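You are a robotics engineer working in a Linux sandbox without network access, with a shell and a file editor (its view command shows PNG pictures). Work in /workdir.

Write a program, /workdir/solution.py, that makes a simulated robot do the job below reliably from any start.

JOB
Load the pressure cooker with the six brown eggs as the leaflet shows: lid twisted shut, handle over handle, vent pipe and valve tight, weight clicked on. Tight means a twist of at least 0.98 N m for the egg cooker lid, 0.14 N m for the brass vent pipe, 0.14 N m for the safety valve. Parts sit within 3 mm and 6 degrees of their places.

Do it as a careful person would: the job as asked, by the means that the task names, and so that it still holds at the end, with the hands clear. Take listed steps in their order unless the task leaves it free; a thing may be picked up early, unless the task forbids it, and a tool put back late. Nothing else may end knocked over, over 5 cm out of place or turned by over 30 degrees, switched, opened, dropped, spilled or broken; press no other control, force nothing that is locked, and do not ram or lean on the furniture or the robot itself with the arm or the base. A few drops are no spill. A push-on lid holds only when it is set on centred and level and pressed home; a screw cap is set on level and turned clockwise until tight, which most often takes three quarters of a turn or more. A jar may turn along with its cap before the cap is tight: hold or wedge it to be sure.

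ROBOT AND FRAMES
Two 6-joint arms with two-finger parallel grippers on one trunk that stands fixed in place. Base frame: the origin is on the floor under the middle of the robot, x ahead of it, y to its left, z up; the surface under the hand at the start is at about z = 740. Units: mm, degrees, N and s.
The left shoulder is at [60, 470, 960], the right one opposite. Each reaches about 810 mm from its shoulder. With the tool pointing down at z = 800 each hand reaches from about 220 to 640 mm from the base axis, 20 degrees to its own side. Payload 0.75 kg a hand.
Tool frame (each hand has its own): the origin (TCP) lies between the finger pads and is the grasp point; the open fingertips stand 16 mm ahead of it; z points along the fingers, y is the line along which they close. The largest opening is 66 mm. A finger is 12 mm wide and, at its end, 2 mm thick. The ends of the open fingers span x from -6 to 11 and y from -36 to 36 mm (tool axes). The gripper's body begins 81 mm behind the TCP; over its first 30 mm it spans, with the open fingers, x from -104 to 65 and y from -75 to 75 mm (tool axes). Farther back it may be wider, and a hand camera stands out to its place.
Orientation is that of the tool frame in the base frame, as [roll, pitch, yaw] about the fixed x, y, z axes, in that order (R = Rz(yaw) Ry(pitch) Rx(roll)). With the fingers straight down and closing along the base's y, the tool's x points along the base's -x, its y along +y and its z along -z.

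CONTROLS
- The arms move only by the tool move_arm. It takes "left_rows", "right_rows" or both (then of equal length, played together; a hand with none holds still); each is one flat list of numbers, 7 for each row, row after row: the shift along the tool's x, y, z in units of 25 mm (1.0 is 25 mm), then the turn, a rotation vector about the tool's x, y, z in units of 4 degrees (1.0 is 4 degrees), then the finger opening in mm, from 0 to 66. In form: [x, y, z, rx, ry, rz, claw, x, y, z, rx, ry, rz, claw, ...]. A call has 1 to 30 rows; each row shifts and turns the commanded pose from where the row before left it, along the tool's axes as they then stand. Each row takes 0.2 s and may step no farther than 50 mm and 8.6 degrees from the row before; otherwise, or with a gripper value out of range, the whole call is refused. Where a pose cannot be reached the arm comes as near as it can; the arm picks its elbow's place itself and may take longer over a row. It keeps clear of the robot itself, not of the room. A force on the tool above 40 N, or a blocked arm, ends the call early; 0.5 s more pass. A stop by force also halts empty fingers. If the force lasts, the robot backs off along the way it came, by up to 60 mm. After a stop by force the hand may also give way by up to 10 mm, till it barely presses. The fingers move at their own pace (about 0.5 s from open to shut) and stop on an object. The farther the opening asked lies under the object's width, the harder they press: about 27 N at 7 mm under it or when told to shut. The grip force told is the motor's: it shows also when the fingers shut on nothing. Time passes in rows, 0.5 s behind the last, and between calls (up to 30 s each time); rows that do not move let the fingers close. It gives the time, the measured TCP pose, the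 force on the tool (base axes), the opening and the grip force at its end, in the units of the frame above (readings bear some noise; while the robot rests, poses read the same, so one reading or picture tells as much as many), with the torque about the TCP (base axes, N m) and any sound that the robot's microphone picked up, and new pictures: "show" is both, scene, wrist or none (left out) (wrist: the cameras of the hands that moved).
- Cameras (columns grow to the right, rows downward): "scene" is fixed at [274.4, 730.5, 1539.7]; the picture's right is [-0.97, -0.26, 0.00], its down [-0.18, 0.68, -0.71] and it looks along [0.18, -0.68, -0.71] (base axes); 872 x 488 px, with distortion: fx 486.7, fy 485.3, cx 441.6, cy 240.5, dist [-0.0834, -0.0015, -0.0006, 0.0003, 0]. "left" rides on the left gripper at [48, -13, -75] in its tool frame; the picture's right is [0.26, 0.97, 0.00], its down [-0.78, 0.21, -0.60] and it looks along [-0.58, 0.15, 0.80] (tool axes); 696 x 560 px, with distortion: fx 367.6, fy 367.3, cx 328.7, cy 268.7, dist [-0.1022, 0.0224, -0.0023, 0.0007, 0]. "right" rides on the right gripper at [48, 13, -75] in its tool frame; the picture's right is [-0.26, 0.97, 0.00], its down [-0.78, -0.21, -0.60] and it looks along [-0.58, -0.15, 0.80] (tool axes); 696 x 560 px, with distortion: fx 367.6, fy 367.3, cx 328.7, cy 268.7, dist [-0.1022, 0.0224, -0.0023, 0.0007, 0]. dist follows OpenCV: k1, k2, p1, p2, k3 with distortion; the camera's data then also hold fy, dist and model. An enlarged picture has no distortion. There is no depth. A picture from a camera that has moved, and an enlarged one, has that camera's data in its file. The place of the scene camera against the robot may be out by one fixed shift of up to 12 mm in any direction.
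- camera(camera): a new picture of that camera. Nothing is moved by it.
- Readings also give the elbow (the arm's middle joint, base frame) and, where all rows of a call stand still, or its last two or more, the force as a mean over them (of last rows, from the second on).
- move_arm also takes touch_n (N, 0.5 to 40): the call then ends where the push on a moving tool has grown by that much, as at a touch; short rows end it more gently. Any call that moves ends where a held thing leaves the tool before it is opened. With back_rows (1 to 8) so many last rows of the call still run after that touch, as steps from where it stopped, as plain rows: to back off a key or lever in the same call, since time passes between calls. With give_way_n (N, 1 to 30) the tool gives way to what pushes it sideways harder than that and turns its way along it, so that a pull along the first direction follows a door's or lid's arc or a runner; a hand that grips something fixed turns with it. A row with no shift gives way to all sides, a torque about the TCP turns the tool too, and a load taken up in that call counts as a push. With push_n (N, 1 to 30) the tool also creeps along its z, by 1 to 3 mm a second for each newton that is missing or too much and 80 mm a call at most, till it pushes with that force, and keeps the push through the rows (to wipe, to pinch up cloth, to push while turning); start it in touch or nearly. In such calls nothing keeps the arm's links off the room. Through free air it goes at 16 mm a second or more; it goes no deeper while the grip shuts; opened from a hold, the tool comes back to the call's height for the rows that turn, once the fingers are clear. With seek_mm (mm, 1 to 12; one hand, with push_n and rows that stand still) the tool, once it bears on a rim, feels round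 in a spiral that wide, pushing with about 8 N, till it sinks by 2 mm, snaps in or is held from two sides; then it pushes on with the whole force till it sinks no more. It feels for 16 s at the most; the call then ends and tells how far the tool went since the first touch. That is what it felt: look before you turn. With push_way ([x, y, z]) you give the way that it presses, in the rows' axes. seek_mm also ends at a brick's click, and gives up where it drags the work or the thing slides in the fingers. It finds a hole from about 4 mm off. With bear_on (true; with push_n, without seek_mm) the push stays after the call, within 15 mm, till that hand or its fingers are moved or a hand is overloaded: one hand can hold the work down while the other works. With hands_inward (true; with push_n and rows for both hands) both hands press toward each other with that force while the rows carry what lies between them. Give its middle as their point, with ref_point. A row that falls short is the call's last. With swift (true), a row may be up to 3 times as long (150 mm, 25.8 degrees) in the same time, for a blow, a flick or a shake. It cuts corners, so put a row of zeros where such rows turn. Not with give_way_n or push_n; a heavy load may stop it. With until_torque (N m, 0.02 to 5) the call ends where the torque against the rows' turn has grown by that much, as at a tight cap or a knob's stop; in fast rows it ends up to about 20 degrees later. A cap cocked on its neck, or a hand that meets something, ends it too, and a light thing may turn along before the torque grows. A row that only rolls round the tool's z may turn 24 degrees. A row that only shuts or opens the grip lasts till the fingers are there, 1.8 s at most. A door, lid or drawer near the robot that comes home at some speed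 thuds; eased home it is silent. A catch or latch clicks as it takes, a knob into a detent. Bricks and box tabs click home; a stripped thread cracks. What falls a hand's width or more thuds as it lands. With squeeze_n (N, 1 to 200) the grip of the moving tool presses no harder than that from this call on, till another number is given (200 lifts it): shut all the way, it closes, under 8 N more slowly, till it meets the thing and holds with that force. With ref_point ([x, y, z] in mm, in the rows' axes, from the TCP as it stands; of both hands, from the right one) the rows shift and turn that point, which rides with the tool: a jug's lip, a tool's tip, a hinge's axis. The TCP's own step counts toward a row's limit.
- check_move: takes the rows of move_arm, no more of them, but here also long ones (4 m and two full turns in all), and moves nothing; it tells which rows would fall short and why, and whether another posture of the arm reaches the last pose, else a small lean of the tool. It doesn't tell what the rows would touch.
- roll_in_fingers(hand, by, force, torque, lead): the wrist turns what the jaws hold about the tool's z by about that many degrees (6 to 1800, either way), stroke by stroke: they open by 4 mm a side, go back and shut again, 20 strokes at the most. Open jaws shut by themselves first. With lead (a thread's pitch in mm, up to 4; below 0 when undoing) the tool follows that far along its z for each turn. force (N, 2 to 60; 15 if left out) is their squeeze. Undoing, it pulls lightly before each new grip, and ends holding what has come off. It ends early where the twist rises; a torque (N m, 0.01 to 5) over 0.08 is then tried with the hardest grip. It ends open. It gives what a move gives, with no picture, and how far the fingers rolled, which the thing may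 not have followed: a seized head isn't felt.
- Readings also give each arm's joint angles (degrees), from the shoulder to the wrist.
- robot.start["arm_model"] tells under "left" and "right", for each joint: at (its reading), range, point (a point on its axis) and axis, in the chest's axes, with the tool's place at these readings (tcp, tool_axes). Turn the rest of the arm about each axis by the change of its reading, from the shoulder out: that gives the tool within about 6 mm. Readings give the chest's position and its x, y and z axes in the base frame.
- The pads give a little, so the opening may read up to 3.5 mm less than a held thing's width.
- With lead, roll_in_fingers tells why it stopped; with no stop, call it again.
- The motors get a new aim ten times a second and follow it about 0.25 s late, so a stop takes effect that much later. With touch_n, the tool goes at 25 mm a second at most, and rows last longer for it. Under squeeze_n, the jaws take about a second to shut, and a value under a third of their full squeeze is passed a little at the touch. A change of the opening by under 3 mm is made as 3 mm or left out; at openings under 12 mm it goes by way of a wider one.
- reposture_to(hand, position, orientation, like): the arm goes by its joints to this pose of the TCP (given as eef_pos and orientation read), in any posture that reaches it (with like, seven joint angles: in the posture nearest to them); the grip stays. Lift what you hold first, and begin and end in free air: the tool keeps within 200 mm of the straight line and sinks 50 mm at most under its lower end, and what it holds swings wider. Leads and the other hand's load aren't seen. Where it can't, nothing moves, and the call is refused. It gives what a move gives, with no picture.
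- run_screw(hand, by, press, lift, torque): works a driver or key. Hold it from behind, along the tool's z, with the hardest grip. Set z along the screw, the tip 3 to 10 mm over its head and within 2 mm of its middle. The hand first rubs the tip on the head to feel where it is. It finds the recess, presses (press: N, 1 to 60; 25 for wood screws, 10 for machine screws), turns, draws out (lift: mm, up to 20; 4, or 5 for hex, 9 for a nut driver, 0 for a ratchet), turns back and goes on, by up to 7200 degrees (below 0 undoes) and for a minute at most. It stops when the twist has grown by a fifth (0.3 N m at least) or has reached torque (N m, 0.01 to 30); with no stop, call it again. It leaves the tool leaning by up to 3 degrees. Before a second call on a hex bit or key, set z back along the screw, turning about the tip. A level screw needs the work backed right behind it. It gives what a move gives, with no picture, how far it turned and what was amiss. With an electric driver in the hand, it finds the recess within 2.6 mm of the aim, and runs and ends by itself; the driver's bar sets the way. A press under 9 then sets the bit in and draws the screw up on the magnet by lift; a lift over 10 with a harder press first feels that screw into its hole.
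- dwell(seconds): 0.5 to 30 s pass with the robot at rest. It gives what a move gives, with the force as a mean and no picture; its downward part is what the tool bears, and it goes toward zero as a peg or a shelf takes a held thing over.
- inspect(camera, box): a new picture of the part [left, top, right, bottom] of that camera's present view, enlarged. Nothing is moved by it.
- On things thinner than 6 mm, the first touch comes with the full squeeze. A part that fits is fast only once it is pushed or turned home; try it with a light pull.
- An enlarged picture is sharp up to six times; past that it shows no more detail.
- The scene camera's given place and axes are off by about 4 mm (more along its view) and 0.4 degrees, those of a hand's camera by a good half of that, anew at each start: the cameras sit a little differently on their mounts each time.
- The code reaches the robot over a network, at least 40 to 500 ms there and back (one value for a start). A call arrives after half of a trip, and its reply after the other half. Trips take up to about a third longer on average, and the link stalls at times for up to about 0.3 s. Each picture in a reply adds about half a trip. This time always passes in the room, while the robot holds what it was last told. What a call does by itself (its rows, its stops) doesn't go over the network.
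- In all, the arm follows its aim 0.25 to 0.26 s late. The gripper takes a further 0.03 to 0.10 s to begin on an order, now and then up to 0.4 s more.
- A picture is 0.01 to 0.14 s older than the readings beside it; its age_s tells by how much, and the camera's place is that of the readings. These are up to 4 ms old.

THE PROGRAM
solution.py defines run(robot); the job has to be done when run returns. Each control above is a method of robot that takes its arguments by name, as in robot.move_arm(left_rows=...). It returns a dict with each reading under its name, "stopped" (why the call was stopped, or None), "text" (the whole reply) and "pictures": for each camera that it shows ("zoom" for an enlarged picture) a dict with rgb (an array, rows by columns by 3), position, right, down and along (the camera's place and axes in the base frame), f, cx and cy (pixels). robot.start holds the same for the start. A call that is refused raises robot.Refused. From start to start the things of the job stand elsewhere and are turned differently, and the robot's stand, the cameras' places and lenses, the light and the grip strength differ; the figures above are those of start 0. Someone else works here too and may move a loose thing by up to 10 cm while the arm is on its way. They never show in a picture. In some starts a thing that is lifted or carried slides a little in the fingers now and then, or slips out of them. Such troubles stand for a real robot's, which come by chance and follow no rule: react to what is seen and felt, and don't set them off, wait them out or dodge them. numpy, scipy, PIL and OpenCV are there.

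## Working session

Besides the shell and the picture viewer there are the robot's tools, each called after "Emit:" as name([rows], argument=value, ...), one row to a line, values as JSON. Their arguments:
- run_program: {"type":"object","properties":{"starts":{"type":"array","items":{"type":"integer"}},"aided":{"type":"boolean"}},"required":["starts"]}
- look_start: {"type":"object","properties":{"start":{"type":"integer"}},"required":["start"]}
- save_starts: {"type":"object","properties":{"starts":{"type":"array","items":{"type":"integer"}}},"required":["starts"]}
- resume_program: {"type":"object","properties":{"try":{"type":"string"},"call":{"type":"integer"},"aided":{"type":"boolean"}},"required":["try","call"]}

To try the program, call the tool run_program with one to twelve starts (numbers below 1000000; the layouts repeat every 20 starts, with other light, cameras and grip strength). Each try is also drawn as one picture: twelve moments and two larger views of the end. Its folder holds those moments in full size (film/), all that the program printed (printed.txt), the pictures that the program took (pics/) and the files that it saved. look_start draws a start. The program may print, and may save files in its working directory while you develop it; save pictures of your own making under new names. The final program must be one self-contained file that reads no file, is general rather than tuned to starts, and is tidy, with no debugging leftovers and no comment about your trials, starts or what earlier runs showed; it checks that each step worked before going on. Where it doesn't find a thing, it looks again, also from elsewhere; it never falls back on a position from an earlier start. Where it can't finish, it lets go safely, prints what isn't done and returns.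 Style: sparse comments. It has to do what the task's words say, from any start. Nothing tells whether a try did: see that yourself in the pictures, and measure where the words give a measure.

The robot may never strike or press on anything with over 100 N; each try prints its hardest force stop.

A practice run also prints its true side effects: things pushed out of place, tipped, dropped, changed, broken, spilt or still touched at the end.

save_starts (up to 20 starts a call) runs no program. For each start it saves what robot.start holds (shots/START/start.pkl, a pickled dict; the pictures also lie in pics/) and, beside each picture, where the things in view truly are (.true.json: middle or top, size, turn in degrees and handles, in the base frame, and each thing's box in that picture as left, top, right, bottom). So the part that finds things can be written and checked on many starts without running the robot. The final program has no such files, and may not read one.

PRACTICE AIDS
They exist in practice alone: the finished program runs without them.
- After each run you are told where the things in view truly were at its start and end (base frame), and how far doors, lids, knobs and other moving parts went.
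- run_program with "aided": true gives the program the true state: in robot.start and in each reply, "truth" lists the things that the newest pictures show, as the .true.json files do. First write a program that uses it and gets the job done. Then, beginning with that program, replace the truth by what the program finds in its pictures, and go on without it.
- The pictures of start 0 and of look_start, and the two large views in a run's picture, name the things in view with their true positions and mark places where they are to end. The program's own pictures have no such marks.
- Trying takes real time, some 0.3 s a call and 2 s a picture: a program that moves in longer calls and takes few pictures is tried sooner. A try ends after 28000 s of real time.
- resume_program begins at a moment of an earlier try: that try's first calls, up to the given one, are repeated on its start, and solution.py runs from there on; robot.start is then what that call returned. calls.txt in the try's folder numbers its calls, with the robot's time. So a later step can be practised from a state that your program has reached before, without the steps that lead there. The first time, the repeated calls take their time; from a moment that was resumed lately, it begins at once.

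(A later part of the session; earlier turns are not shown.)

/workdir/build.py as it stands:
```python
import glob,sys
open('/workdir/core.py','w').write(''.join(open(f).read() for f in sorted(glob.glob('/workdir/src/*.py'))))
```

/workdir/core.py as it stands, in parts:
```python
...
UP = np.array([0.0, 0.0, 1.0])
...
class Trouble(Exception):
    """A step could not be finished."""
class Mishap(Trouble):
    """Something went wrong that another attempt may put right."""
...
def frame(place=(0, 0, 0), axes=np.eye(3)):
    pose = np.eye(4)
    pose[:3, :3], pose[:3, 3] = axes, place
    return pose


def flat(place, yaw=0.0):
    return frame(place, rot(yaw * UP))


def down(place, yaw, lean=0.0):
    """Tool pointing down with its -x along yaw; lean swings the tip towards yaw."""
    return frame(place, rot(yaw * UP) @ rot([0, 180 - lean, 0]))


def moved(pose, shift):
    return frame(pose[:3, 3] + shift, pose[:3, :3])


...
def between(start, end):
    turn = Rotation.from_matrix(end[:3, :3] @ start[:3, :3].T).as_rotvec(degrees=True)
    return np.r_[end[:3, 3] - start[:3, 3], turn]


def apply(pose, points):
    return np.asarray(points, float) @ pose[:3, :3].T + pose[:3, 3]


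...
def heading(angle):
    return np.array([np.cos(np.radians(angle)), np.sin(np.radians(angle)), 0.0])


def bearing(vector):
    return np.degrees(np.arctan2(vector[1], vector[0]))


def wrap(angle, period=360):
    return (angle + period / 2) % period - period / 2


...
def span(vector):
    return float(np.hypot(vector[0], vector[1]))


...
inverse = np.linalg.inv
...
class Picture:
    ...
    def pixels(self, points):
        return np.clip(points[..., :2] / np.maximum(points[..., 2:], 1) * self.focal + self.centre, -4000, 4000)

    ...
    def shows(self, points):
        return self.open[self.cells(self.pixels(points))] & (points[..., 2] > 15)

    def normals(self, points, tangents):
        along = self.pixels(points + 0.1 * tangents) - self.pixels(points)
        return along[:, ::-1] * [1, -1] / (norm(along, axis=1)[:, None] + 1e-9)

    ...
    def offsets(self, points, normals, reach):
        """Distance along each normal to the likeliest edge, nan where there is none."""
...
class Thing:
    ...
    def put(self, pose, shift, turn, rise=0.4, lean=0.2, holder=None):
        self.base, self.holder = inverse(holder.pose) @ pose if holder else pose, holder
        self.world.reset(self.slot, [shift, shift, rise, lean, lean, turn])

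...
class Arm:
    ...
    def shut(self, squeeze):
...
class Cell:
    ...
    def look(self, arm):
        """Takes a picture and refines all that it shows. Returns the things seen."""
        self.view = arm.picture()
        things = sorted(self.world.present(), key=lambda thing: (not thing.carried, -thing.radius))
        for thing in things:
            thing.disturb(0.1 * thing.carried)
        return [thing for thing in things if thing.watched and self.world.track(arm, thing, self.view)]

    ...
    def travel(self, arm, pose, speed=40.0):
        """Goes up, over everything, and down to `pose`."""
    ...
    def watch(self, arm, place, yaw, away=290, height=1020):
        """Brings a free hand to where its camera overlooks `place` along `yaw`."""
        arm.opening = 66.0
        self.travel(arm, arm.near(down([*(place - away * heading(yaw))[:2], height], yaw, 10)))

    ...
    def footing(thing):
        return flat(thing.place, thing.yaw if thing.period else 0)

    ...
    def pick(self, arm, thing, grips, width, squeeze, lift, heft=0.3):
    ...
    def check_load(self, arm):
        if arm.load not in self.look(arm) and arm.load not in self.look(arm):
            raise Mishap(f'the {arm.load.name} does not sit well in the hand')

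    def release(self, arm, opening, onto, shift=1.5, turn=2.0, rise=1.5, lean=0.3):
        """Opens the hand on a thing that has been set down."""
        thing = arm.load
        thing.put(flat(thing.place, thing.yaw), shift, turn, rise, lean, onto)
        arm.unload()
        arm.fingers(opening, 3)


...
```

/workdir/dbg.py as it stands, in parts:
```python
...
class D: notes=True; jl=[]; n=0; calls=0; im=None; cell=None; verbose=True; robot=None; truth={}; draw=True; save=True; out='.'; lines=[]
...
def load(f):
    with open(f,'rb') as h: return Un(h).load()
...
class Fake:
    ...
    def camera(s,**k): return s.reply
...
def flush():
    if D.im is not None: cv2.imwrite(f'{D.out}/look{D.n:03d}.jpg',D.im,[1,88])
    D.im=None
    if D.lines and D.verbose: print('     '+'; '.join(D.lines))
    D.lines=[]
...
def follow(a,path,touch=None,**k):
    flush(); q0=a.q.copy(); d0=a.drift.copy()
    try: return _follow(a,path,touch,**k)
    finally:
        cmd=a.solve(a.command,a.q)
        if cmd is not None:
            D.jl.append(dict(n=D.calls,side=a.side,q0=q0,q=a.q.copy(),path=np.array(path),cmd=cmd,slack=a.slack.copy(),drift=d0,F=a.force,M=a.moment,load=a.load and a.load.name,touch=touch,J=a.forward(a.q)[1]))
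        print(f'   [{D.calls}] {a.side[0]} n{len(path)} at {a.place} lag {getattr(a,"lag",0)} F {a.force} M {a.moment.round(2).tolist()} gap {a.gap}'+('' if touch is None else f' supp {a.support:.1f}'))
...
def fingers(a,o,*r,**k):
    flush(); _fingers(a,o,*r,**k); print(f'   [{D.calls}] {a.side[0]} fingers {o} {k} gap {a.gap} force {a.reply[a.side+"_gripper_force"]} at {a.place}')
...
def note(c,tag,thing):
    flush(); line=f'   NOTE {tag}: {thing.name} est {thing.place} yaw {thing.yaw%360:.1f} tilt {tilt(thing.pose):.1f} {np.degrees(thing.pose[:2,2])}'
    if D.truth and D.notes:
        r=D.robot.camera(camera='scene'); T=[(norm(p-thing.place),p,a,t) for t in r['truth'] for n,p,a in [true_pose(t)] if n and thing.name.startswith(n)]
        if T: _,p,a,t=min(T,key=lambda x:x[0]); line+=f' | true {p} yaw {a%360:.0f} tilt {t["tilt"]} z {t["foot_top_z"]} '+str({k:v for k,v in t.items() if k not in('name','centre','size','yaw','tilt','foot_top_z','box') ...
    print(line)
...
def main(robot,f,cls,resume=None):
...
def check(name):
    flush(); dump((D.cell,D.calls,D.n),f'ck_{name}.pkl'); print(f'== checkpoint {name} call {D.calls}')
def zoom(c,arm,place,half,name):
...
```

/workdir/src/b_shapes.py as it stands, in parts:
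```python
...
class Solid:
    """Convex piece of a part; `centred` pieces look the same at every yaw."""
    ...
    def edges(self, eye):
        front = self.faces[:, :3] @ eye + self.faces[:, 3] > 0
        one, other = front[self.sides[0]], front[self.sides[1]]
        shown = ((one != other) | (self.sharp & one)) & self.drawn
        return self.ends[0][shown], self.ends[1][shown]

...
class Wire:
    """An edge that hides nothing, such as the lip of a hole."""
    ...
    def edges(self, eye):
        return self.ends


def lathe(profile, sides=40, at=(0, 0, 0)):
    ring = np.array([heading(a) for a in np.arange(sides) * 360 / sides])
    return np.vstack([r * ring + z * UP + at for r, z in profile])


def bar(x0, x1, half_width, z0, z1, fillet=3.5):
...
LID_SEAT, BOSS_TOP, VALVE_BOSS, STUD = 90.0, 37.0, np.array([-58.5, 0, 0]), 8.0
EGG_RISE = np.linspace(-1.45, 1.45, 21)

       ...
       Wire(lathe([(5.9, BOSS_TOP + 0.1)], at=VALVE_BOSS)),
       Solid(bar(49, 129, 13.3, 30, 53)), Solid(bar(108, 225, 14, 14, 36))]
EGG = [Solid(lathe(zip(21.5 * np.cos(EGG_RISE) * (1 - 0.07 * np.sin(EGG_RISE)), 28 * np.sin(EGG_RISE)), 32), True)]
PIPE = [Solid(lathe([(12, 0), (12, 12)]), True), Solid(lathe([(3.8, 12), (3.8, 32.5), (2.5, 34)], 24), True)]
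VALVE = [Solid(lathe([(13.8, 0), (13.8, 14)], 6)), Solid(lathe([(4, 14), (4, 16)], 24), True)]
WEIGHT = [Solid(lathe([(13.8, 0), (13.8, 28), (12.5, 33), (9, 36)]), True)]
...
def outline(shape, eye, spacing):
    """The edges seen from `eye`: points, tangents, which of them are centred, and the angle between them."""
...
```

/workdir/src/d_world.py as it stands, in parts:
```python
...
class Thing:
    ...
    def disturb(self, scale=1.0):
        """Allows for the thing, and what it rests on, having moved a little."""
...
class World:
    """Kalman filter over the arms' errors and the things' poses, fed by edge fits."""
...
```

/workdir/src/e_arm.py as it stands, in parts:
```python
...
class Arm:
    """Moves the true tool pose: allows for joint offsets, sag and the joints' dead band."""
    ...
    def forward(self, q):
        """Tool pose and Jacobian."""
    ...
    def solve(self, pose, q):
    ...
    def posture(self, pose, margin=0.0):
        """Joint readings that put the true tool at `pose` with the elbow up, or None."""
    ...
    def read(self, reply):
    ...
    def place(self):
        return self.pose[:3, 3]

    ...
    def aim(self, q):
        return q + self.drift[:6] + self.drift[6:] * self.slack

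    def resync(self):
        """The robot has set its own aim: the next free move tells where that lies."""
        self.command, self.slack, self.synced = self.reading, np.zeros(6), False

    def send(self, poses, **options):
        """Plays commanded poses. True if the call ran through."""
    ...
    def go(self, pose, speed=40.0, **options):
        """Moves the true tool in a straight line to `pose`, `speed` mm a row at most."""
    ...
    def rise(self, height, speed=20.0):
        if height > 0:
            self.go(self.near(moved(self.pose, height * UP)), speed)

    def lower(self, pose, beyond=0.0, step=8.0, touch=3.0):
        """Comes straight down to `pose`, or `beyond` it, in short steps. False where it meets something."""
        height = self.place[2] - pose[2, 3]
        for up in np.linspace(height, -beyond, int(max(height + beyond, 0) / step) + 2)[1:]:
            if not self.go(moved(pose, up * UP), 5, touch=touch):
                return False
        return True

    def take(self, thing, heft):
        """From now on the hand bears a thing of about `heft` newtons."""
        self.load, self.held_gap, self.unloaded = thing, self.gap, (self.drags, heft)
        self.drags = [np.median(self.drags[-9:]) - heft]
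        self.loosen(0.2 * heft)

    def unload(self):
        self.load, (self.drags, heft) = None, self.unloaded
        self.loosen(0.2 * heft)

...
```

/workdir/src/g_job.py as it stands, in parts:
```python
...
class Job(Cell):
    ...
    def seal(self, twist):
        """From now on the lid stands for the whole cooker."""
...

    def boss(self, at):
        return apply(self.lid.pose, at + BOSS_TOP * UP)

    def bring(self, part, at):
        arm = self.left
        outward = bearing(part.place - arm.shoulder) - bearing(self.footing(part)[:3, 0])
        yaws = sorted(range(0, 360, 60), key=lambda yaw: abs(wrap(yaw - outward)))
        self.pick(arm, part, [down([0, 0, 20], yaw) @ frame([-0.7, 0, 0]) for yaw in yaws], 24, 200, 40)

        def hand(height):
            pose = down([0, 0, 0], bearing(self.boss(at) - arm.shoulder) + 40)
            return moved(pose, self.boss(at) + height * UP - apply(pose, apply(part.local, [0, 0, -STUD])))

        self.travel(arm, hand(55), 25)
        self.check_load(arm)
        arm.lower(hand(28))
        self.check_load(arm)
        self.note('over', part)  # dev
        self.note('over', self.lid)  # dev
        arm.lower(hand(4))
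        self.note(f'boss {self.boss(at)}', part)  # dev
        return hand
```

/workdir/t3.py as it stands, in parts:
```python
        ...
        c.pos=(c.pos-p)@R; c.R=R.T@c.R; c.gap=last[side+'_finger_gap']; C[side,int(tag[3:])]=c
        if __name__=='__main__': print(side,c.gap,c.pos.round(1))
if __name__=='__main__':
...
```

View /workdir/pics/m.png

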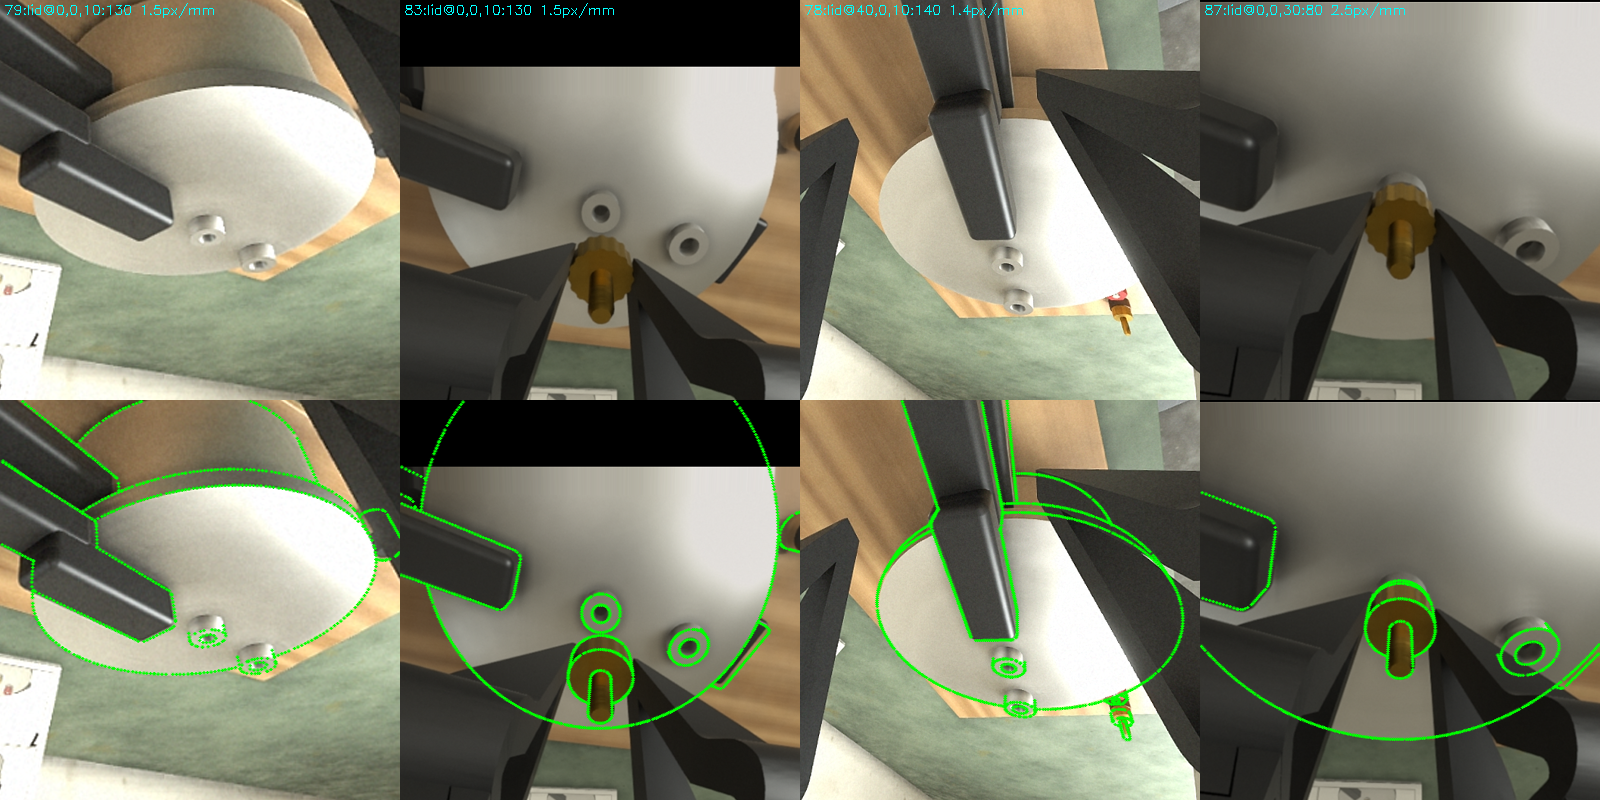

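```bash
cd /workdir && python3 - <<'EOF'
import re
p='src/b_shapes.py'; s=open(p).read()
s=s.replace("Solid(bar(49, 129, 13.3, 30, 53))","Solid(bar(49, 138, 13.3, 30, 53))")
s=s.replace("PIPE = [Solid(lathe([(12, 0), (12, 12)]), True), Solid(lathe([(3.8, 12), (3.8, 32.5), (2.5, 34)], 24), True)]","PIPE = [Solid(lathe([(11.9, 0), (11.9, 12)]), True), Solid(lathe([(3.8, 12), (3.8, 30), (2.8, PIPE_TOP)], 24), True)]")
s=s.replace("EGG_RISE = np","PIPE_TOP = 34.0\nEGG_RISE = np")
open(p,'w').write(s)
p='src/e_arm.py'; s=open(p).read()
s=s.replace('''    def take(self, thing, heft):''','''    def settle(self, pose, tolerance=1.0):
        """Corrects until the tool stands at `pose`."""
        for _ in range(5):
            error = between(self.pose, pose)
            if span(error) < tolerance and abs(error[2]) < 1.5 * tolerance:
                return
            self.go(pose, 5)

    def relax(self):
        """Takes the strain off the joints, so that the hand stays put when it lets go."""
        self.slack = np.zeros(6)
        self.send([self.forward(self.aim(self.q))[0]])

    def roll(self, angle, step=23.0, **options):
        """Turns the wrist alone, clockwise as the hand looks. False if the turn was stopped."""
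        rows = int(abs(angle) / step) + 1
        self.slack[5] = -np.sign(angle)
        return self.send([self.command @ flat([0, 0, 0], angle * (k + 1) / rows) for k in range(rows)], **options)

    def carrying(self, place, yaw):
        """The tool pose, with its -x along `yaw`, that holds the load upright at `place`."""
        grip = inverse(self.load.local)
        return flat(place, yaw - bearing(-grip[:3, 0])) @ grip

    def take(self, thing, heft):''')
open(p,'w').write(s)
p='src/g_job.py'; s=open(p).read()
s=s[:s.index("    def boss(self, at):")]+'''    def boss(self, at):
        return apply(self.lid.pose, at + BOSS_TOP * UP)

    def insert(self, at, yaw, entry, rest):
        """Lowers the held part over a boss. It touches at the height `entry` and should sink to `rest`."""
        arm, part = self.left, self.left.load

        def hand(height, aside=0):
            return arm.carrying(self.boss(at) + height * UP + aside, yaw)

        self.travel(arm, hand(entry + 50), 25)
        self.check_load(arm)
        for attempt in range(5):
            arm.go(hand(entry + 22), 8)
            self.check_load(arm)
            self.note('over', part)  # dev
            self.note('over', self.lid)  # dev
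            aside = 1.5 * (attempt > 1) * heading(120 * attempt) + self.bias.pop() if self.bias else 0  # dev
            arm.lower(hand(entry + 4, aside), step=6)
            arm.settle(hand(entry + 3, aside))
            self.note(f'boss {self.boss(at)}', part)  # dev
            arm.lower(hand(rest, aside), 8, 3)
            self.note('in', part)  # dev
            if part.place[2] - self.boss(at)[2] < (entry + rest) / 2:
                return
        raise Mishap(f'the {part.name} does not go in')

    def pick_screw(self, part):
        arm = self.left
        outward = bearing(part.place - arm.shoulder) - bearing(self.footing(part)[:3, 0])
        yaws = sorted(range(0, 360, 60), key=lambda yaw: abs(wrap(yaw - outward - 40)))
        self.pick(arm, part, [down([0, 0, 20], yaw) @ frame([-0.7, 0, 0]) for yaw in yaws], 23.5, 200, 40)

    def pick_weight(self):
        arm, weight = self.left, self.weight
        outward = bearing(weight.place - arm.shoulder)
        yaws = sorted(range(0, 360, 15), key=lambda yaw: abs(wrap(yaw - outward)))
        grips = [down([0, 0, height], yaw) @ frame([-1.5, 0, -17.5]) for height in (12, 16, 20) for yaw in yaws]
        self.pick(arm, weight, grips, 27, 200, 40, 0.7)
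'''
open(p,'w').write(s)
EOF
python3 build.py
cat >> dbg.py <<'EOF'
_roll=Arm.roll
def roll(a,deg,*r,**k):
    flush(); q=a.q[5]; ok=_roll(a,deg,*r,**k); cmd=a.solve(a.command,a.q)
    print(f'   [{D.calls}] roll {deg:.0f} {r} {k} ok {ok} turned {q-a.q[5]:.1f} q5 {a.q[5]:.1f} lag5 {cmd[5]-a.q[5]:.2f} M {a.moment.round(2).tolist()} F {a.force} gap {a.gap} grip {a.reply[a.side+"_gripper_force"]} at {a.place} t {a.reply["clock"]}')
    return ok
Arm.roll=roll
EOF
cat > solution.py <<'EOF'
import sys; sys.path.insert(0,'/workdir')
from dbg import *
def screw(c,part,at):
    a=c.left; c.pick_screw(part); yaw=bearing(c.boss(at)-a.shoulder)+150
    c.insert(at,yaw,STUD,4.5); check(part.name[-4:]+'in'); zoom(c,c.right,c.boss(at)+8*UP,35,part.name[-4:]+'0')
    a.fingers(0,1,squeeze_n=14)
    a.roll(300); z=a.place[2]; c.note('first',part)
    a.follow([a.posture(moved(a.pose,6*UP))],touch=-np.inf); print('pull',a.place[2]-z); c.note('pulled',part)
    a.relax(); part.put(flat(c.boss(at),0),0,0,0,0,c.lid); a.unload()
    for stroke in range(1,8):
        a.fingers(35,1); a.roll(-300)
        if stroke in (1,3): zoom(c,c.right,c.boss(at)+8*UP,35,part.name[-4:]+f's{stroke}')
        print('tips',apply(a.pose,[0,0,17.5])-c.boss(at))
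        a.fingers(0,1,squeeze_n=12)
        if not a.roll(300,23 if stroke<3 else 8,until_torque=0.12): break
        c.note('turn',part)
    c.note('stopped',part); check(part.name[-4:]+'stop')
    for _ in range(5): a.roll(2)
    for sq,t in ((12,.2),(20,.2),(200,.3)):
        a.fingers(0,2,squeeze_n=sq); a.roll(-2); a.roll(20,2,until_torque=t); a.roll(1)
    c.note('hard',part); c.note('hard',c.lid)
    a.fingers(40,2); a.rise(80); zoom(c,c.right,c.boss(at)+8*UP,45,part.name[-4:]+'end'); c.look(a)
def job(c):
    for t in c.world.things: t.watched=True
    c.pot.put(flat(c.pot.place,256),1,1); c.lid.put(flat([439.6,69.3,842],259),1,1); c.seal(3); c.look(c.right)
    c.watch(c.right,c.lid.place+40*UP,c.lid.yaw+150,230,960); c.look(c.right); c.bias=[]
    screw(c,c.pipe,np.zeros(3)); check('pipedone')
    screw(c,c.valve,VALVE_BOSS); check('valvedone')
    a=c.left; c.pick_weight(); at=np.zeros(3)
    c.insert(at,bearing(c.boss(at)-a.shoulder)+40,PIPE_TOP,PIPE_TOP-10); check('weighton'); zoom(c,c.right,c.boss(at)+25*UP,45,'w0')
    for n in (8,16,28):
        a.send([a.command]*10,push_n=n); a.resync(); c.note(f'push {n} F {a.force}',c.weight)
    zoom(c,c.right,c.boss(at)+25*UP,45,'w1')
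    c.release(a,45,c.lid); a.rise(80); zoom(c,c.right,c.boss(at)+25*UP,45,'w2'); c.look(a); c.look(c.right); c.note('end',c.weight); c.note('end',c.lid)
def run(robot): main(robot,job,Job,'/workdir/runs/026_start26/ck_tight.pkl')
EOF
```

```text
(no output)
```

Emit:
resume_program(try="026_start26", call=515, aided=true)

```text
start 26: the program ran to its end; ended at 978 s after 83 calls; force stops 0; side effects: pc pipe is still touched; pc lid is still touched; picture: runs/029_start26/film.png
truly, at the start (base frame, mm): egg rack middle [570.0, -275.0, 797.0], turned -90.0 degrees; brown egg middle [433.0, -270.0, 785.0], turned -90.0 degrees; brown egg middle [433.0, -335.0, 785.0], turned -90.0 degrees; brown egg middle [433.0, -400.0, 785.0], turned -90.0 degrees; brown egg middle [371.0, -270.0, 785.0], turned -90.0 degrees; brown egg middle [371.0, -335.0, 785.0], turned -90.0 degrees; brown egg middle [371.0, -400.0, 785.0], turned -90.0 degrees; egg cooker lid middle [502.0, 237.0, 779.0], turned -55.0 degrees; brass vent pipe middle [380.0, 370.0, 777.0], turned -90.0 degrees; safety valve middle [380.0, 305.0, 768.0], turned -90.0 degrees; whistle weight middle [380.0, 240.0, 770.0], turned -90.0 degrees; egg cooker pot middle [508.0, -51.0, 802.0], turned -50.0 degrees; cooker parts board middle [500.0, -20.0, 754.0], turned -90.0 degrees
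truly, at the end (base frame, mm): egg cooker lid middle [419.0, 24.0, 869.0], turned -7.0 degrees; brass vent pipe middle [426.0, 82.0, 893.0], turned 33.0 degrees; safety valve middle [380.0, 305.0, 768.0], turned -90.0 degrees; whistle weight middle [380.0, 240.0, 770.0], turned -90.0 degrees; egg cooker pot middle [418.0, 34.0, 802.0], turned -9.0 degrees; cooker parts board middle [500.0, -20.0, 754.0], turned -90.0 degrees
f(begin(robot,cls,resume))
         ~^^^^^^^^^^^^^^^^^^^^^^^^^
  File "solution.py", line 27, in job
    screw(c,c.pipe,np.zeros(3)); check('pipedone')
    ~~~~~^^^^^^^^^^^^^^^^^^^^^^
  File "solution.py", line 22, in screw
    a.fingers(40,2); a.rise(80); zoom(c,c.right,c.boss(at)+8*UP,45,part.name[-4:]+'end'); c.look(a)
                     ~~~~~~^^^^
  File "/workdir/core.py", line 825, in rise
    self.go(self.near(moved(self.pose, height * UP)), speed)
    ~~~~~~~^^^^^^^^^^^^^^^^^^^^^^^^^^^^^^^^^^^^^^^^^^^^^^^^^
  File "/workdir/core.py", line 802, in go
    raise Mishap(f'the {self.side} hand cannot reach {pose[:3, 3].round()}')
core.Mishap: the left hand cannot reach [320. 179. 984.]

calls 598 looks 84 cpu 3 wall 238
```

```bash
cd /workdir; grep -v "^ *\[[0-9]*\] l fingers 0 {} " runs/029_start26/log.txt | cut -c1-230 | tail -n +22
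```

```text
   [534] l n5 at [385.9 369.4 823.1] lag [-0.1 -1.3  0.6 -0.2  0.3 -0.3] F [ 0.7 -1.5 -5.1] M [-0.02, -0.12, 0.02] gap 22.7
  look 82 [535] left at [385.9 369.4 823.1]
     vent pipe 0.73/1/60 [ 0.8  0.1 20.9]; weight 0.82/1/27 [383.7 238.6 751.8]; safety valve 0.83/2/70 [384.1 303.4 764. ] 59.7
   NOTE lifted: vent pipe est [385.2 369.2 802.8] yaw 0.4 tilt 0.5 [ 0.1 -0.5] | true [380. 371. 804.] yaw 0 tilt 1 z [796.0, 838.0] 
   [537] l n9 at [385.5 371.8 929.5] lag [ 0.5 -2.6  1.4 -0.1 -0.2 -0.3] F [-0.3 -0.2 -5. ] M [-0.08, -0.05, 0.05] gap 22.7
   [538] l n18 at [443.9  73.5 955.4] lag [-1.9 -0.6  2.  -0.8  0.5 -0.7] F [-11.4  11.4  -3.6] M [-0.01, -0.01, -0.07] gap 22.7
  look 83 [539] left at [443.9  73.5 955.4]
     vent pipe 0.61/1/61 [ 0.6  0.1 21.3]; lid 0.82/1/127 [441.2  72.9 841.9] 258.0; weight 0.56/1/28 [383.7 238.6 751.8]
   [540] l n4 at [440.3  73.6 926.1] lag [ 0.6  0.1  4.1 -0.5 -0.2  0. ] F [ 10.6 -12.1   0.6] M [0.08, 0.04, 0.09] gap 22.7
  look 84 [541] left at [440.3  73.6 926.1]
     vent pipe 0.62/0/60 [ 0.5  0.1 21.5]; lid 0.78/3/123 [440.8  73.2 842. ] 258.2; safety valve 0.64/0/70 [384.2 303.4 764. ] 59.7
   NOTE over: vent pipe est [440.2  73.7 904.4] yaw 104.1 tilt 0.5 [ 0.1 -0.5] | true [439.  75. 906.] yaw 0 tilt 1 z [898.0, 940.0] 
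   NOTE over: lid est [440.8  73.2 842. ] yaw 258.2 tilt 0.1 [0.1 0. ] | true [439.2  74.4 842. ] yaw 259 tilt 0 z [842.0, 896.0] 
   [544] l n2 at [442.6  75.1 925.6] lag [-1.8 -1.5 -4.1 -0.2 -0.1 -0. ] F [ 3.9 -5.9  0.6] M [0.1, 0.01, 0.08] gap 22.7 supp -0.6
   [545] l n3 at [441.6  73.5 917.2] lag [-0.8  0.1 -0.2 -0.   0.2  0. ] F [ 9.8 -9.7  0.9] M [0.09, 0.05, -0.09] gap 22.7 supp -0.1
   [546] l n2 at [441.6  73.4 912.8] lag [-0.8  0.2 -0.2  0.1  0.2  0. ] F [ 8.9 -8.5  2. ] M [0.03, 0.01, -0.08] gap 22.7 supp 1.0
   NOTE boss [440.8  73.2 879. ]: vent pipe est [441.7  73.  891.3] yaw 104.1 tilt 0.2 [-0.2  0.1] | true [439.  74. 893.] yaw 0 tilt 1 z [885.0, 927.0] 
   [548] l n1 at [440.9  72.6 912.1] lag [-0.1  1.  -1.9  0.3  0.2  0. ] F [ 6.9 -5.8  1.1] M [0.13, 0.0, -0.05] gap 22.7 supp 0.1
   [549] l n2 at [439.7  74.  906.8] lag [ 1.1 -0.4  0.8  0.1 -0.1 -0.1] F [ 2.5 -2.   3.1] M [0.1, 0.03, 0.02] gap 22.7 supp 2.1
   [550] l n1 at [440.5  73.9 905.8] lag [ 0.3 -0.3 -0.8  0.1  0.1 -0.1] F [-6.9  6.8 -0.6] M [-0.02, 0.04, 0.03] gap 22.7 supp -1.6
   [551] l n1 at [440.9  73.7 903.9] lag [-0.1 -0.2 -1.6  0.2  0.2 -0. ] F [ 2.3 -2.2  5.1] M [0.05, 0.22, -0.02] gap 22.7 supp 4.1
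   NOTE in: vent pipe est [441.   73.4 882.4] yaw 104.2 tilt 0.3 [-0.2  0.2] | true [439.  74. 884.] yaw 0 tilt 0 z [876.0, 918.0] 
== checkpoint pipein call 552
   [554] inspect {'camera': 'right', 'box': [357, 334, 441, 418]} | None | 6.37 times; it has an f, cx and cy of its own
   [555] l fingers 0 {'squeeze_n': 14} gap 23.0 force 14.8 at [441.   73.6 903.9]
   [556] roll 300 () {} ok True turned 299.1 q5 -149.9 lag5 -0.77 M [-0.07, -0.04, 0.09] F [-1.3  2.1  3.2] gap 23.0 grip 14.5 at [440.2  72.5 902.7] t 888.5
   NOTE first: vent pipe est [440.8  72.6 881.2] yaw 164.9 tilt 0.7 [-0.6 -0.4] | true [439.  74. 883.] yaw 0 tilt 0 z [875.0, 917.0] 
   [558] l n1 at [438.8  73.7 903.1] lag [ 1.4 -1.2  5.5 -0.3 -0.4  0.3] F [-3.6  3.5 -8.6] M [-0.03, 0.13, -0.09] gap 23.0 supp -9.6
pull 0.4501359325034855
   NOTE pulled: vent pipe est [439.2  73.9 881.6] yaw 164.6 tilt 0.7 [-0.1 -0.7] | true [438.  75. 883.] yaw 0 tilt 0 z [875.0, 917.0] 
   [561] l fingers 35 {} gap 34.9 force 0.1 at [439.3  73.8 903.1]
   [562] roll -300 () {} ok True turned -299.3 q5 149.1 lag5 0.67 M [0.03, 0.09, -0.07] F [ 3.2 -3.6  0.3] gap 34.9 grip 0.1 at [438.7  73.8 902.3] t 898.5
   [563] inspect {'camera': 'right', 'box': [357, 334, 441, 418]} | None | 6.37 times; it has an f, cx and cy of its own
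tips [-2.2  0.9  5.7]
   [564] l fingers 0 {'squeeze_n': 12} gap 23.0 force 9.4 at [439.7  75.7 902.3]
   [565] roll 300 (23,) {'until_torque': 0.12} ok True turned 299.5 q5 -149.8 lag5 -0.38 M [-0.1, -0.06, 0.1] F [-6.6  6.3 -0.4] gap 23.0 grip 9.8 at [437.   75.5 901.9] t 906.7
   NOTE turn: vent pipe est [440.8  73.2 879. ] yaw 360.0 tilt 0.0 [0. 0.] | true [437.  77. 882.] yaw 0 tilt 0 z [874.0, 916.0] 
   [567] l fingers 35 {} gap 35.1 force 0.1 at [437.3  75.7 901.9]
   [568] roll -300 () {} ok True turned -298.9 q5 149.1 lag5 0.65 M [-0.11, -0.03, -0.07] F [-6.2  6.2 -2.2] gap 35.1 grip 0.1 at [437.7  74.4 902.7] t 913.5
tips [-3.3  1.5  6.1]
   [569] l fingers 0 {'squeeze_n': 12} gap 23.0 force 10.2 at [439.2  74.9 903.9]
   [570] roll 300 (23,) {'until_torque': 0.12} ok True turned 299.8 q5 -150.0 lag5 -0.18 M [-0.03, -0.1, 0.07] F [-4.9  4.6 -0.3] gap 23.0 grip 9.8 at [439.4  75.1 903.1] t 921.1
   NOTE turn: vent pipe est [440.8  73.2 879. ] yaw 360.0 tilt 0.0 [0. 0.] | true [437.  77. 881.] yaw 0 tilt 0 z [873.0, 915.0] 
   [572] l fingers 35 {} gap 34.9 force 0.1 at [439.7  75.3 903.1]
   [573] roll -300 () {} ok True turned -299.1 q5 149.1 lag5 0.71 M [0.06, 0.09, -0.06] F [ 4.  -4.9 -0.7] gap 34.9 grip 0.0 at [439.6  74.6 903.1] t 927.5
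   [574] inspect {'camera': 'right', 'box': [357, 334, 441, 418]} | None | 6.37 times; it has an f, cx and cy of its own
tips [-1.3  1.6  6.6]
   [575] l fingers 0 {'squeeze_n': 12} gap 22.9 force 9.6 at [439.5  73.7 903.6]
   [577] move_arm {'until_torque': 0.12} | stopped in row 8 (left hand): the held thing left the tool; the commanded pose is now the measured one | stopped in row 8 (left hand): the held thing left the tool; the commanded pose is 
   [577] roll 300 (8,) {'until_torque': 0.12} ok False turned 299.4 q5 -149.7 lag5 0.00 M [0.08, 0.05, -0.01] F [ 3.5 -3.8  1.6] gap 0.0 grip 0.1 at [445.2  75.9 904.6] t 944.6
   NOTE stopped: vent pipe est [440.8  73.2 879. ] yaw 360.0 tilt 0.0 [0. 0.] | true [429.  83. 880.] yaw 0 tilt 0 z [872.0, 914.0] 
== checkpoint pipestop call 578
   [579] roll 2 () {} ok True turned 1.7 q5 -151.4 lag5 -0.28 M [-0.07, 0.04, 0.07] F [ 3.8 -3.9  0.5] gap 0.0 grip 0.2 at [445.5  76.1 904.2] t 946.7
   [580] roll 2 () {} ok True turned 1.9 q5 -153.3 lag5 -0.38 M [-0.09, -0.11, 0.07] F [-5.9  6.5 -3.7] gap 0.0 grip 0.2 at [445.2  76.9 904.9] t 947.9
   [581] roll 2 () {} ok True turned 2.0 q5 -155.3 lag5 -0.38 M [-0.02, 0.07, 0.1] F [ 6.6 -5.7  2. ] gap 0.0 grip 0.1 at [445.6  76.2 904.2] t 949.1
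   [582] roll 2 () {} ok True turned 1.9 q5 -157.2 lag5 -0.48 M [0.07, 0.06, 0.05] F [ 5.  -5.6  1.2] gap 0.0 grip 0.1 at [445.5  76.3 904.3] t 950.5
   [583] roll 2 () {} ok True turned 2.0 q5 -159.2 lag5 -0.45 M [-0.17, -0.09, 0.06] F [-5.4  4.9 -3. ] gap 0.0 grip 0.7 at [445.5  76.5 904.4] t 951.7
   [584] l fingers 0 {'squeeze_n': 12} gap 0.0 force 0.4 at [445.5  76.6 904.5]
   [585] roll -2 () {} ok True turned -1.4 q5 -157.8 lag5 0.12 M [-0.1, -0.02, -0.1] F [-1.9  3.1 -0.1] gap 0.0 grip 0.1 at [445.5  76.8 904.6] t 954.3
   [586] roll 20 (2,) {'until_torque': 0.2} ok True turned 17.2 q5 -175.0 lag5 -2.64 M [-0.13, -0.09, 0.05] F [-4.2  5.4 -2. ] gap 0.0 grip 0.1 at [445.9  76.2 904. ] t 958.4
   [587] roll 1 () {} ok True turned 0.2 q5 -175.3 lag5 -3.41 M [-0.1, -0.03, 0.0] F [-4.1  3.8 -1.8] gap 0.0 grip 0.1 at [445.9  76.2 904.1] t 959.7
   [588] l fingers 0 {'squeeze_n': 20} gap 0.0 force 0.0 at [445.8  76.2 904.3]
   [589] roll -2 () {} ok True turned -0.7 q5 -174.6 lag5 -2.08 M [-0.03, -0.12, -0.06] F [ 1.7 -0.7 -0.6] gap 0.0 grip 0.1 at [445.6  76.1 904.3] t 962.3
   [590] roll 20 (2,) {'until_torque': 0.2} ok True turned 0.8 q5 -175.4 lag5 -21.29 M [-0.18, -0.12, 0.04] F [ 0.1  3.6 -3.5] gap 0.0 grip 0.1 at [442.6  72.1 904.1] t 966.0
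   [591] roll 1 () {} ok True turned -0.1 q5 -175.3 lag5 -22.34 M [-0.14, -0.1, 0.0] F [-4.   6.7 -3.2] gap 0.0 grip 0.2 at [441.8  71.8 904.4] t 967.2
   [592] l fingers 0 {'squeeze_n': 200} gap 0.0 force 0.0 at [441.7  71.7 904.6]
   [593] roll -2 () {} ok True turned -0.5 q5 -174.8 lag5 -20.90 M [0.0, -0.08, -0.12] F [2.4 0.4 0. ] gap 0.0 grip 0.1 at [441.6  71.7 904.7] t 970.0
   [594] roll 20 (2,) {'until_torque': 0.3} ok True turned 0.4 q5 -175.2 lag5 -40.46 M [0.01, 0.06, 0.01] F [12.1 -8.7  2.5] gap 0.0 grip 1.2 at [437.8  67.7 903.6] t 973.1
   [595] roll 1 () {} ok True turned 0.1 q5 -175.3 lag5 -41.36 M [0.03, 0.06, 0.01] F [ 14.8 -10.4   3.1] gap 0.0 grip 1.6 at [437.6  67.6 903.6] t 974.4
   NOTE hard: vent pipe est [440.8  73.2 879. ] yaw 360.0 tilt 0.0 [0. 0.] | true [428.  83. 880.] yaw 0 tilt 0 z [872.0, 914.0] 
   NOTE hard: lid est [440.8  73.2 842. ] yaw 258.2 tilt 0.1 [0.1 0. ] | true [428.1  83.1 842. ] yaw 263 tilt 0 z [842.0, 896.0] 
   [598] l fingers 40 {} gap 39.8 force 0.1 at [426.1  59.2 903.5]
f(begin(robot,cls,resume))
         ~^^^^^^^^^^^^^^^^^^^^^^^^^
  File "solution.py", line 27, in job
    screw(c,c.pipe,np.zeros(3)); check('pipedone')
    ~~~~~^^^^^^^^^^^^^^^^^^^^^^
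  File "solution.py", line 22, in screw
    a.fingers(40,2); a.rise(80); zoom(c,c.right,c.boss(at)+8*UP,45,part.name[-4:]+'end'); c.look(a)
                     ~~~~~~^^^^
  File "/workdir/core.py", line 825, in rise
    self.go(self.near(moved(self.pose, height * UP)), speed)
    ~~~~~~~^^^^^^^^^^^^^^^^^^^^^^^^^^^^^^^^^^^^^^^^^^^^^^^^^
  File "/workdir/core.py", line 802, in go
    raise Mishap(f'the {self.side} hand cannot reach {pose[:3, 3].round()}')
core.Mishap: the left hand cannot reach [320. 179. 984.]

calls 598 looks 84 cpu 3 wall 238
```

```bash
cd /workdir && python3 crop.py 029_start26 82:pipe@0,0,14:26 83:pipe@0,0,14:26 81:valve@0,0,8:26 80:weight@0,0,18:35 > /dev/null
```

```text
(no output)
```

View /workdir/pics/m.png

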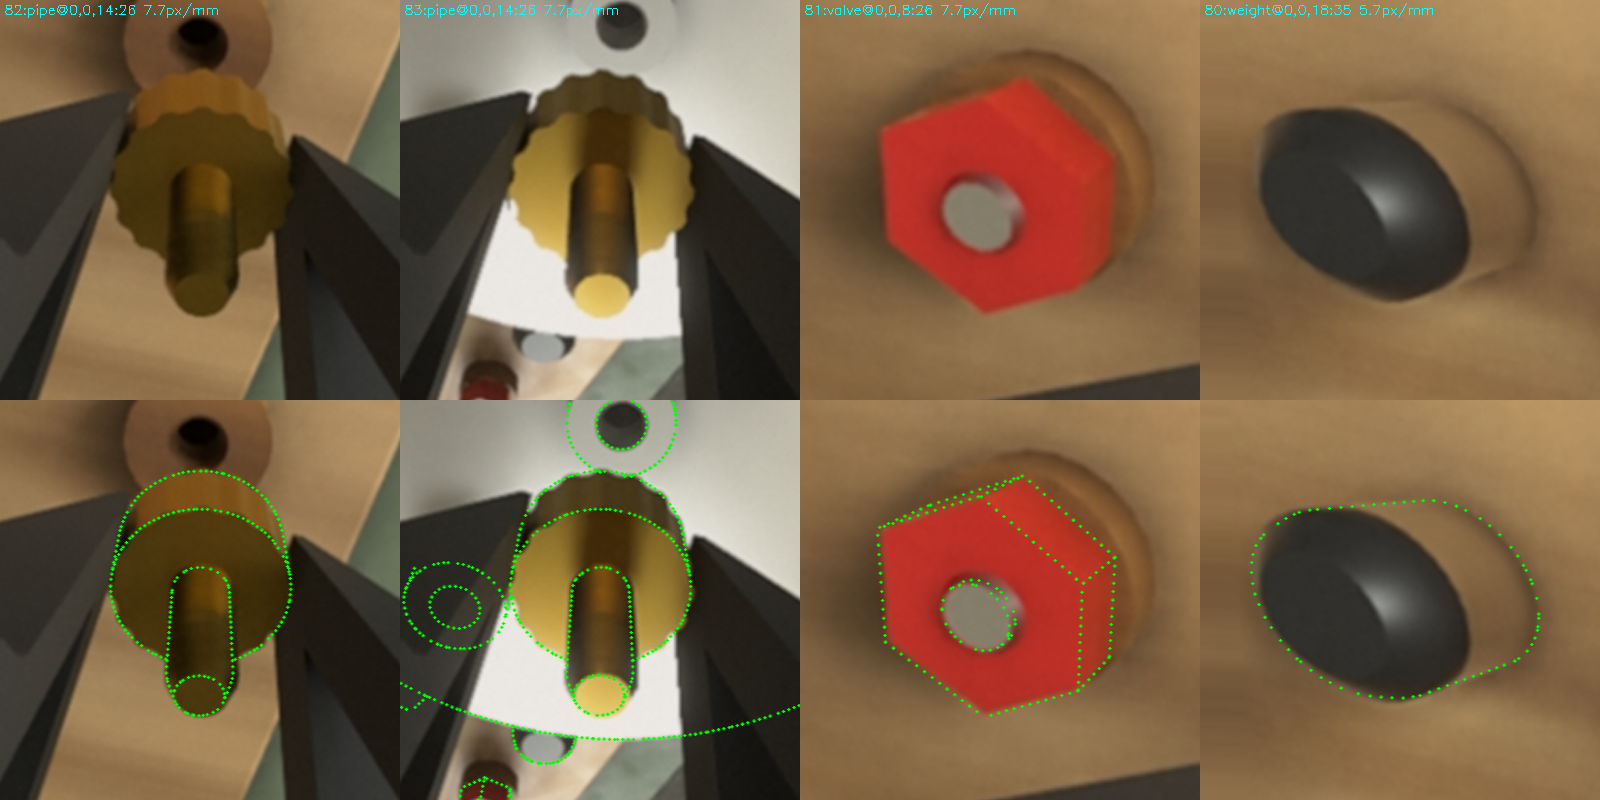

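```bash
cd /workdir && cat > shapefit.py <<'EOF'
"""fit shape parameters on saved looks"""
import sys,glob; from dbg import *
from scipy.optimize import least_squares
D.robot=Fake(None); D.draw=False
def collect(files,name,maxd=260):
    out=[]
    for f in files:
        c,side,r=load(f); arm=getattr(c,side); arm.robot=Fake(r); t=getattr(c,name)
        for o in c.world.things: o.watched=getattr(o,'watched',True); o.shown=getattr(o,'shown',True)
        if t.base is None or norm(t.place-arm.camera[:3,3])>maxd: continue
        if t in c.look(arm): out.append((c,arm,t,c.view,f))
    return out
def fit(obs,make,p0,names,sd):
    p=np.array(p0,float)
    for it in range(6):
        A=[];b=[];sh=[]
        for k,(c,arm,t,pic,f) in enumerate(obs):
            t.shape=make(p); t.solids=[s for s in t.shape if isinstance(s,Solid)]; w=c.world
            pose=inverse(arm.camera)@t.pose; eye=inverse(pose)[:3,3]
            World.SPACING=2; pts,tan,free,_,_=w.edges(arm,t,pic); World.SPACING=7
            s=apply(pose,pts); m=free&pic.shows(s); s=s[m]; n=pic.normals(s,tan[m]@pose[:3,:3].T)
            sh0=shifts.setdefault(f,np.zeros(3)); s=s+sh0
            off=pic.offsets(s,n,4 if it<3 else 2.5); ok=np.isfinite(off); sh.append((np.abs(off)<1.0).mean())
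            sl=np.c_[n,-(n*s[:,:2]).sum(1)/s[:,2]]*pic.focal/s[:,2:]
            J=np.zeros((len(s),len(p)+2*len(obs)))
            from scipy.spatial import cKDTree
            for j in range(len(p)):
                q=p.copy(); q[j]+=.3; P=outline(make(q),eye,.15/pic.focal)[0]; px=pic.pixels(apply(pose,P)+sh0); u=pic.pixels(s)
                i=cKDTree(px).query(u)[1]; J[:,j]=np.clip(((px[i]-u)*n).sum(1)/.3,-6,6)
            B=(inverse(arm.camera)[:3,:2]); J[:,len(p)+2*k:len(p)+2*k+2]=sl@B
            wt=1/(1+(off[ok]/.9)**2); A.append(J[ok]*wt[:,None]); b.append(off[ok]*wt)
        A=np.vstack(A); b=np.concatenate(b); pr=np.r_[1/np.array(sd),np.full(2*len(obs),2.)]
        cur=np.r_[p-p0,np.zeros(2*len(obs))]
        x=np.linalg.solve(A.T@A+np.diag(pr**2),A.T@b-pr**2*cur); p+=x[:len(p)]
        for k,(c,arm,t,pic,f) in enumerate(obs): shifts[f]+=inverse(arm.camera)[:3,:2]@x[len(p)+2*k:len(p)+2*k+2]
        print(dict(zip(names,p.round(2).tolist())),np.round(np.mean(sh),2))
    return p
shifts={}
if __name__=='__main__':
    files=sorted(glob.glob('runs/029_start26/look*.pkl')+glob.glob('runs/027_start26/look08[0-4].pkl'))
    o=collect(files,'weight',330); print(len(o))
    fit(o,lambda p:[Solid(lathe([(p[0],0),(p[0],p[1])]),True),Solid(lathe([(p[2],p[1]),(p[2],p[3]),(p[4],36)]),True),Wire(lathe([(p[4],36.1)]),True)],[13.8,23,14,26,9.5],'r h rc hc rt'.split(),[1]*5); shifts.clear()
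    o=collect(files,'valve'); print(len(o))
    fit(o,lambda p:[Solid(lathe([(p[0],0),(p[0],p[1])],6)),Solid(lathe([(p[2],p[1]),(p[2],p[3])],24),True)],[13.6,14,4,16.5],'R h r top'.split(),[1]*4); shifts.clear()
    o=[x for x in collect(files,'pipe') if not x[2].carried]; print(len(o))
    fit(o,lambda p:[Solid(lathe([(p[0],0),(p[0],p[1])]),True),Solid(lathe([(p[2],p[1]),(p[2],p[3]),(p[4],34)],24),True)],[11.6,12,4,30,3],'R h r z rt'.split(),[1]*5)
EOF
python3 shapefit.py 2>&1 | grep -v "^ " | tail -30
```

```text
7
{'r': 13.92, 'h': 23.06, 'rc': 13.96, 'hc': 26.17, 'rt': 9.28} 0.76
{'r': 14.03, 'h': 22.86, 'rc': 13.88, 'hc': 26.59, 'rt': 9.11} 0.85
{'r': 14.07, 'h': 22.85, 'rc': 13.94, 'hc': 26.87, 'rt': 9.05} 0.88
{'r': 14.09, 'h': 22.87, 'rc': 13.97, 'hc': 27.13, 'rt': 9.01} 0.9
{'r': 14.11, 'h': 22.88, 'rc': 13.97, 'hc': 27.43, 'rt': 8.99} 0.9
{'r': 14.11, 'h': 22.92, 'rc': 13.99, 'hc': 27.6, 'rt': 8.98} 0.9
6
{'R': 13.6, 'h': 14.04, 'r': 4.06, 'top': 16.16} 0.83
{'R': 13.59, 'h': 14.04, 'r': 4.12, 'top': 16.05} 0.88
{'R': 13.59, 'h': 14.03, 'r': 4.14, 'top': 16.01} 0.88
{'R': 13.59, 'h': 14.03, 'r': 4.14, 'top': 16.02} 0.88
{'R': 13.59, 'h': 14.01, 'r': 4.14, 'top': 16.0} 0.88
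{'R': 13.59, 'h': 14.02, 'r': 4.15, 'top': 16.01} 0.89
4
{'R': 11.63, 'h': 12.01, 'r': 4.08, 'z': 29.76, 'rt': 2.91} 0.78
{'R': 11.64, 'h': 12.0, 'r': 4.16, 'z': 29.4, 'rt': 2.9} 0.82
{'R': 11.66, 'h': 11.96, 'r': 4.22, 'z': 29.08, 'rt': 2.9} 0.84
{'R': 11.66, 'h': 11.96, 'r': 4.26, 'z': 29.11, 'rt': 2.89} 0.85
{'R': 11.66, 'h': 11.95, 'r': 4.3, 'z': 29.08, 'rt': 2.89} 0.86
{'R': 11.66, 'h': 11.97, 'r': 4.31, 'z': 29.21, 'rt': 2.89} 0.86
```

```bash
cd /workdir && python3 - <<'EOF'
import re
p='src/b_shapes.py'; s=open(p).read()
s=re.sub(r"PIPE = \[.*\n","PIPE = [Solid(lathe([(11.65, 0), (11.65, 12)]), True), Solid(lathe([(4.15, 12), (4.15, 29.5), (2.9, PIPE_TOP)], 24), True)]\n",s)
s=re.sub(r"VALVE = \[.*\n","VALVE = [Solid(lathe([(13.6, 0), (13.6, 14)], 6)), Solid(lathe([(4.1, 14), (4.1, 16)], 24), True)]\n",s)
s=re.sub(r"WEIGHT = \[.*\n","WEIGHT = [Solid(lathe([(14, 0), (14, 23)]), True), Solid(lathe([(14, 23), (14, 27.8), (9, 36)]), True)]\n",s)
open(p,'w').write(s)
p='src/g_job.py'; s=open(p).read()
s=s.replace('''    def pick_weight(self):''','''    def is_fast(self, arm):
        """Tries the held part with a light pull."""
        before = arm.place[2]
        arm.follow([arm.posture(moved(arm.pose, 8 * UP))], touch=-np.inf)
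        fast = arm.place[2] - before < 3.5
        arm.relax()
        return fast

    def tighten(self, part, turned):
        """Screws a started part down, stroke by stroke, until the twist rises."""
        arm = self.left
        for _ in range(8):
            arm.roll(-60 * ((168 - arm.q[5]) // 60))
            self.lid.disturb(0.4)
            self.look(arm)
            yaw = bearing(-arm.pose[:3, 0])
            arm.settle(down([*part.place[:2], self.boss(0)[2] + 2.5], yaw) @ frame([-1.2, 0, -17.5]))
            print('tips', apply(inverse(arm.pose), part.place), arm.place[2] - 17.5 - self.boss(0)[2])  # dev
            arm.relax()
            arm.shut(200)
            stroke = min(300, arm.q[5] + 165)
            free = arm.roll(stroke, 23 if turned + stroke < self.FAST else 5, until_torque=0.2)
            self.note('turn', part)  # dev
            if not free: return  # dev
            turned += stroke
            arm.relax()
            arm.fingers(36)
        raise Trouble(f'the {part.name} does not get tight')

    def pick_weight(self):''')
open(p,'w').write(s)
EOF
python3 build.py
cat > solution.py <<'EOF'
import sys; sys.path.insert(0,'/workdir')
from dbg import *
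def screw(c,part,at,fresh=True):
    a=c.left; tag=part.name[-4:]
    if fresh:
        c.pick_screw(part); yaw=bearing(c.boss(at)-a.shoulder)+150
        c.insert(at,yaw,STUD,4.5); check(tag+'in'); zoom(c,c.right,c.boss(at)+8*UP,35,tag+'0')
    a.roll(300,until_torque=.2); c.note('first',part)
    print('fast',c.is_fast(a)); c.note('pulled',part)
    c.release(a,36,c.lid,0.5,2,1.5)
    c.tighten(part,300)
    c.note('stopped',part); check(tag+'stop'); zoom(c,c.right,c.boss(at)+8*UP,35,tag+'stop')
    for t in (.2,.3,.45):
        a.roll(-1); a.roll(8,1,until_torque=t); c.note(f'hard {t}',part)
    c.note('hard',c.lid)
    a.relax(); a.fingers(40,2); a.rise(80); zoom(c,c.right,c.boss(at)+8*UP,45,tag+'end'); c.look(a)
def job(c):
    for t,s in ((c.pipe,PIPE),(c.valve,VALVE),(c.weight,WEIGHT)): t.solids=list(s)
    c.FAST=950; screw(c,c.pipe,np.zeros(3),False); check('pipedone')
    c.FAST=650; screw(c,c.valve,VALVE_BOSS); check('valvedone')
    a=c.left; c.pick_weight(); at=np.zeros(3)
    c.insert(at,bearing(c.boss(at)-a.shoulder)+40,PIPE_TOP,PIPE_TOP-10); check('weighton'); zoom(c,c.right,c.boss(at)+25*UP,45,'w0')
    for n in (8,16,28):
        a.send([a.command]*10,push_n=n); a.resync(); c.note(f'push {n} F {a.force}',c.weight)
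    zoom(c,c.right,c.boss(at)+25*UP,45,'w1')
    c.release(a,45,c.lid); a.rise(80); zoom(c,c.right,c.boss(at)+25*UP,45,'w2'); c.look(a); c.look(c.right); c.note('end',c.weight); c.note('end',c.lid)
def run(robot): main(robot,job,Job,'/workdir/runs/029_start26/ck_pipein.pkl')
EOF
```

```text
(no output)
```

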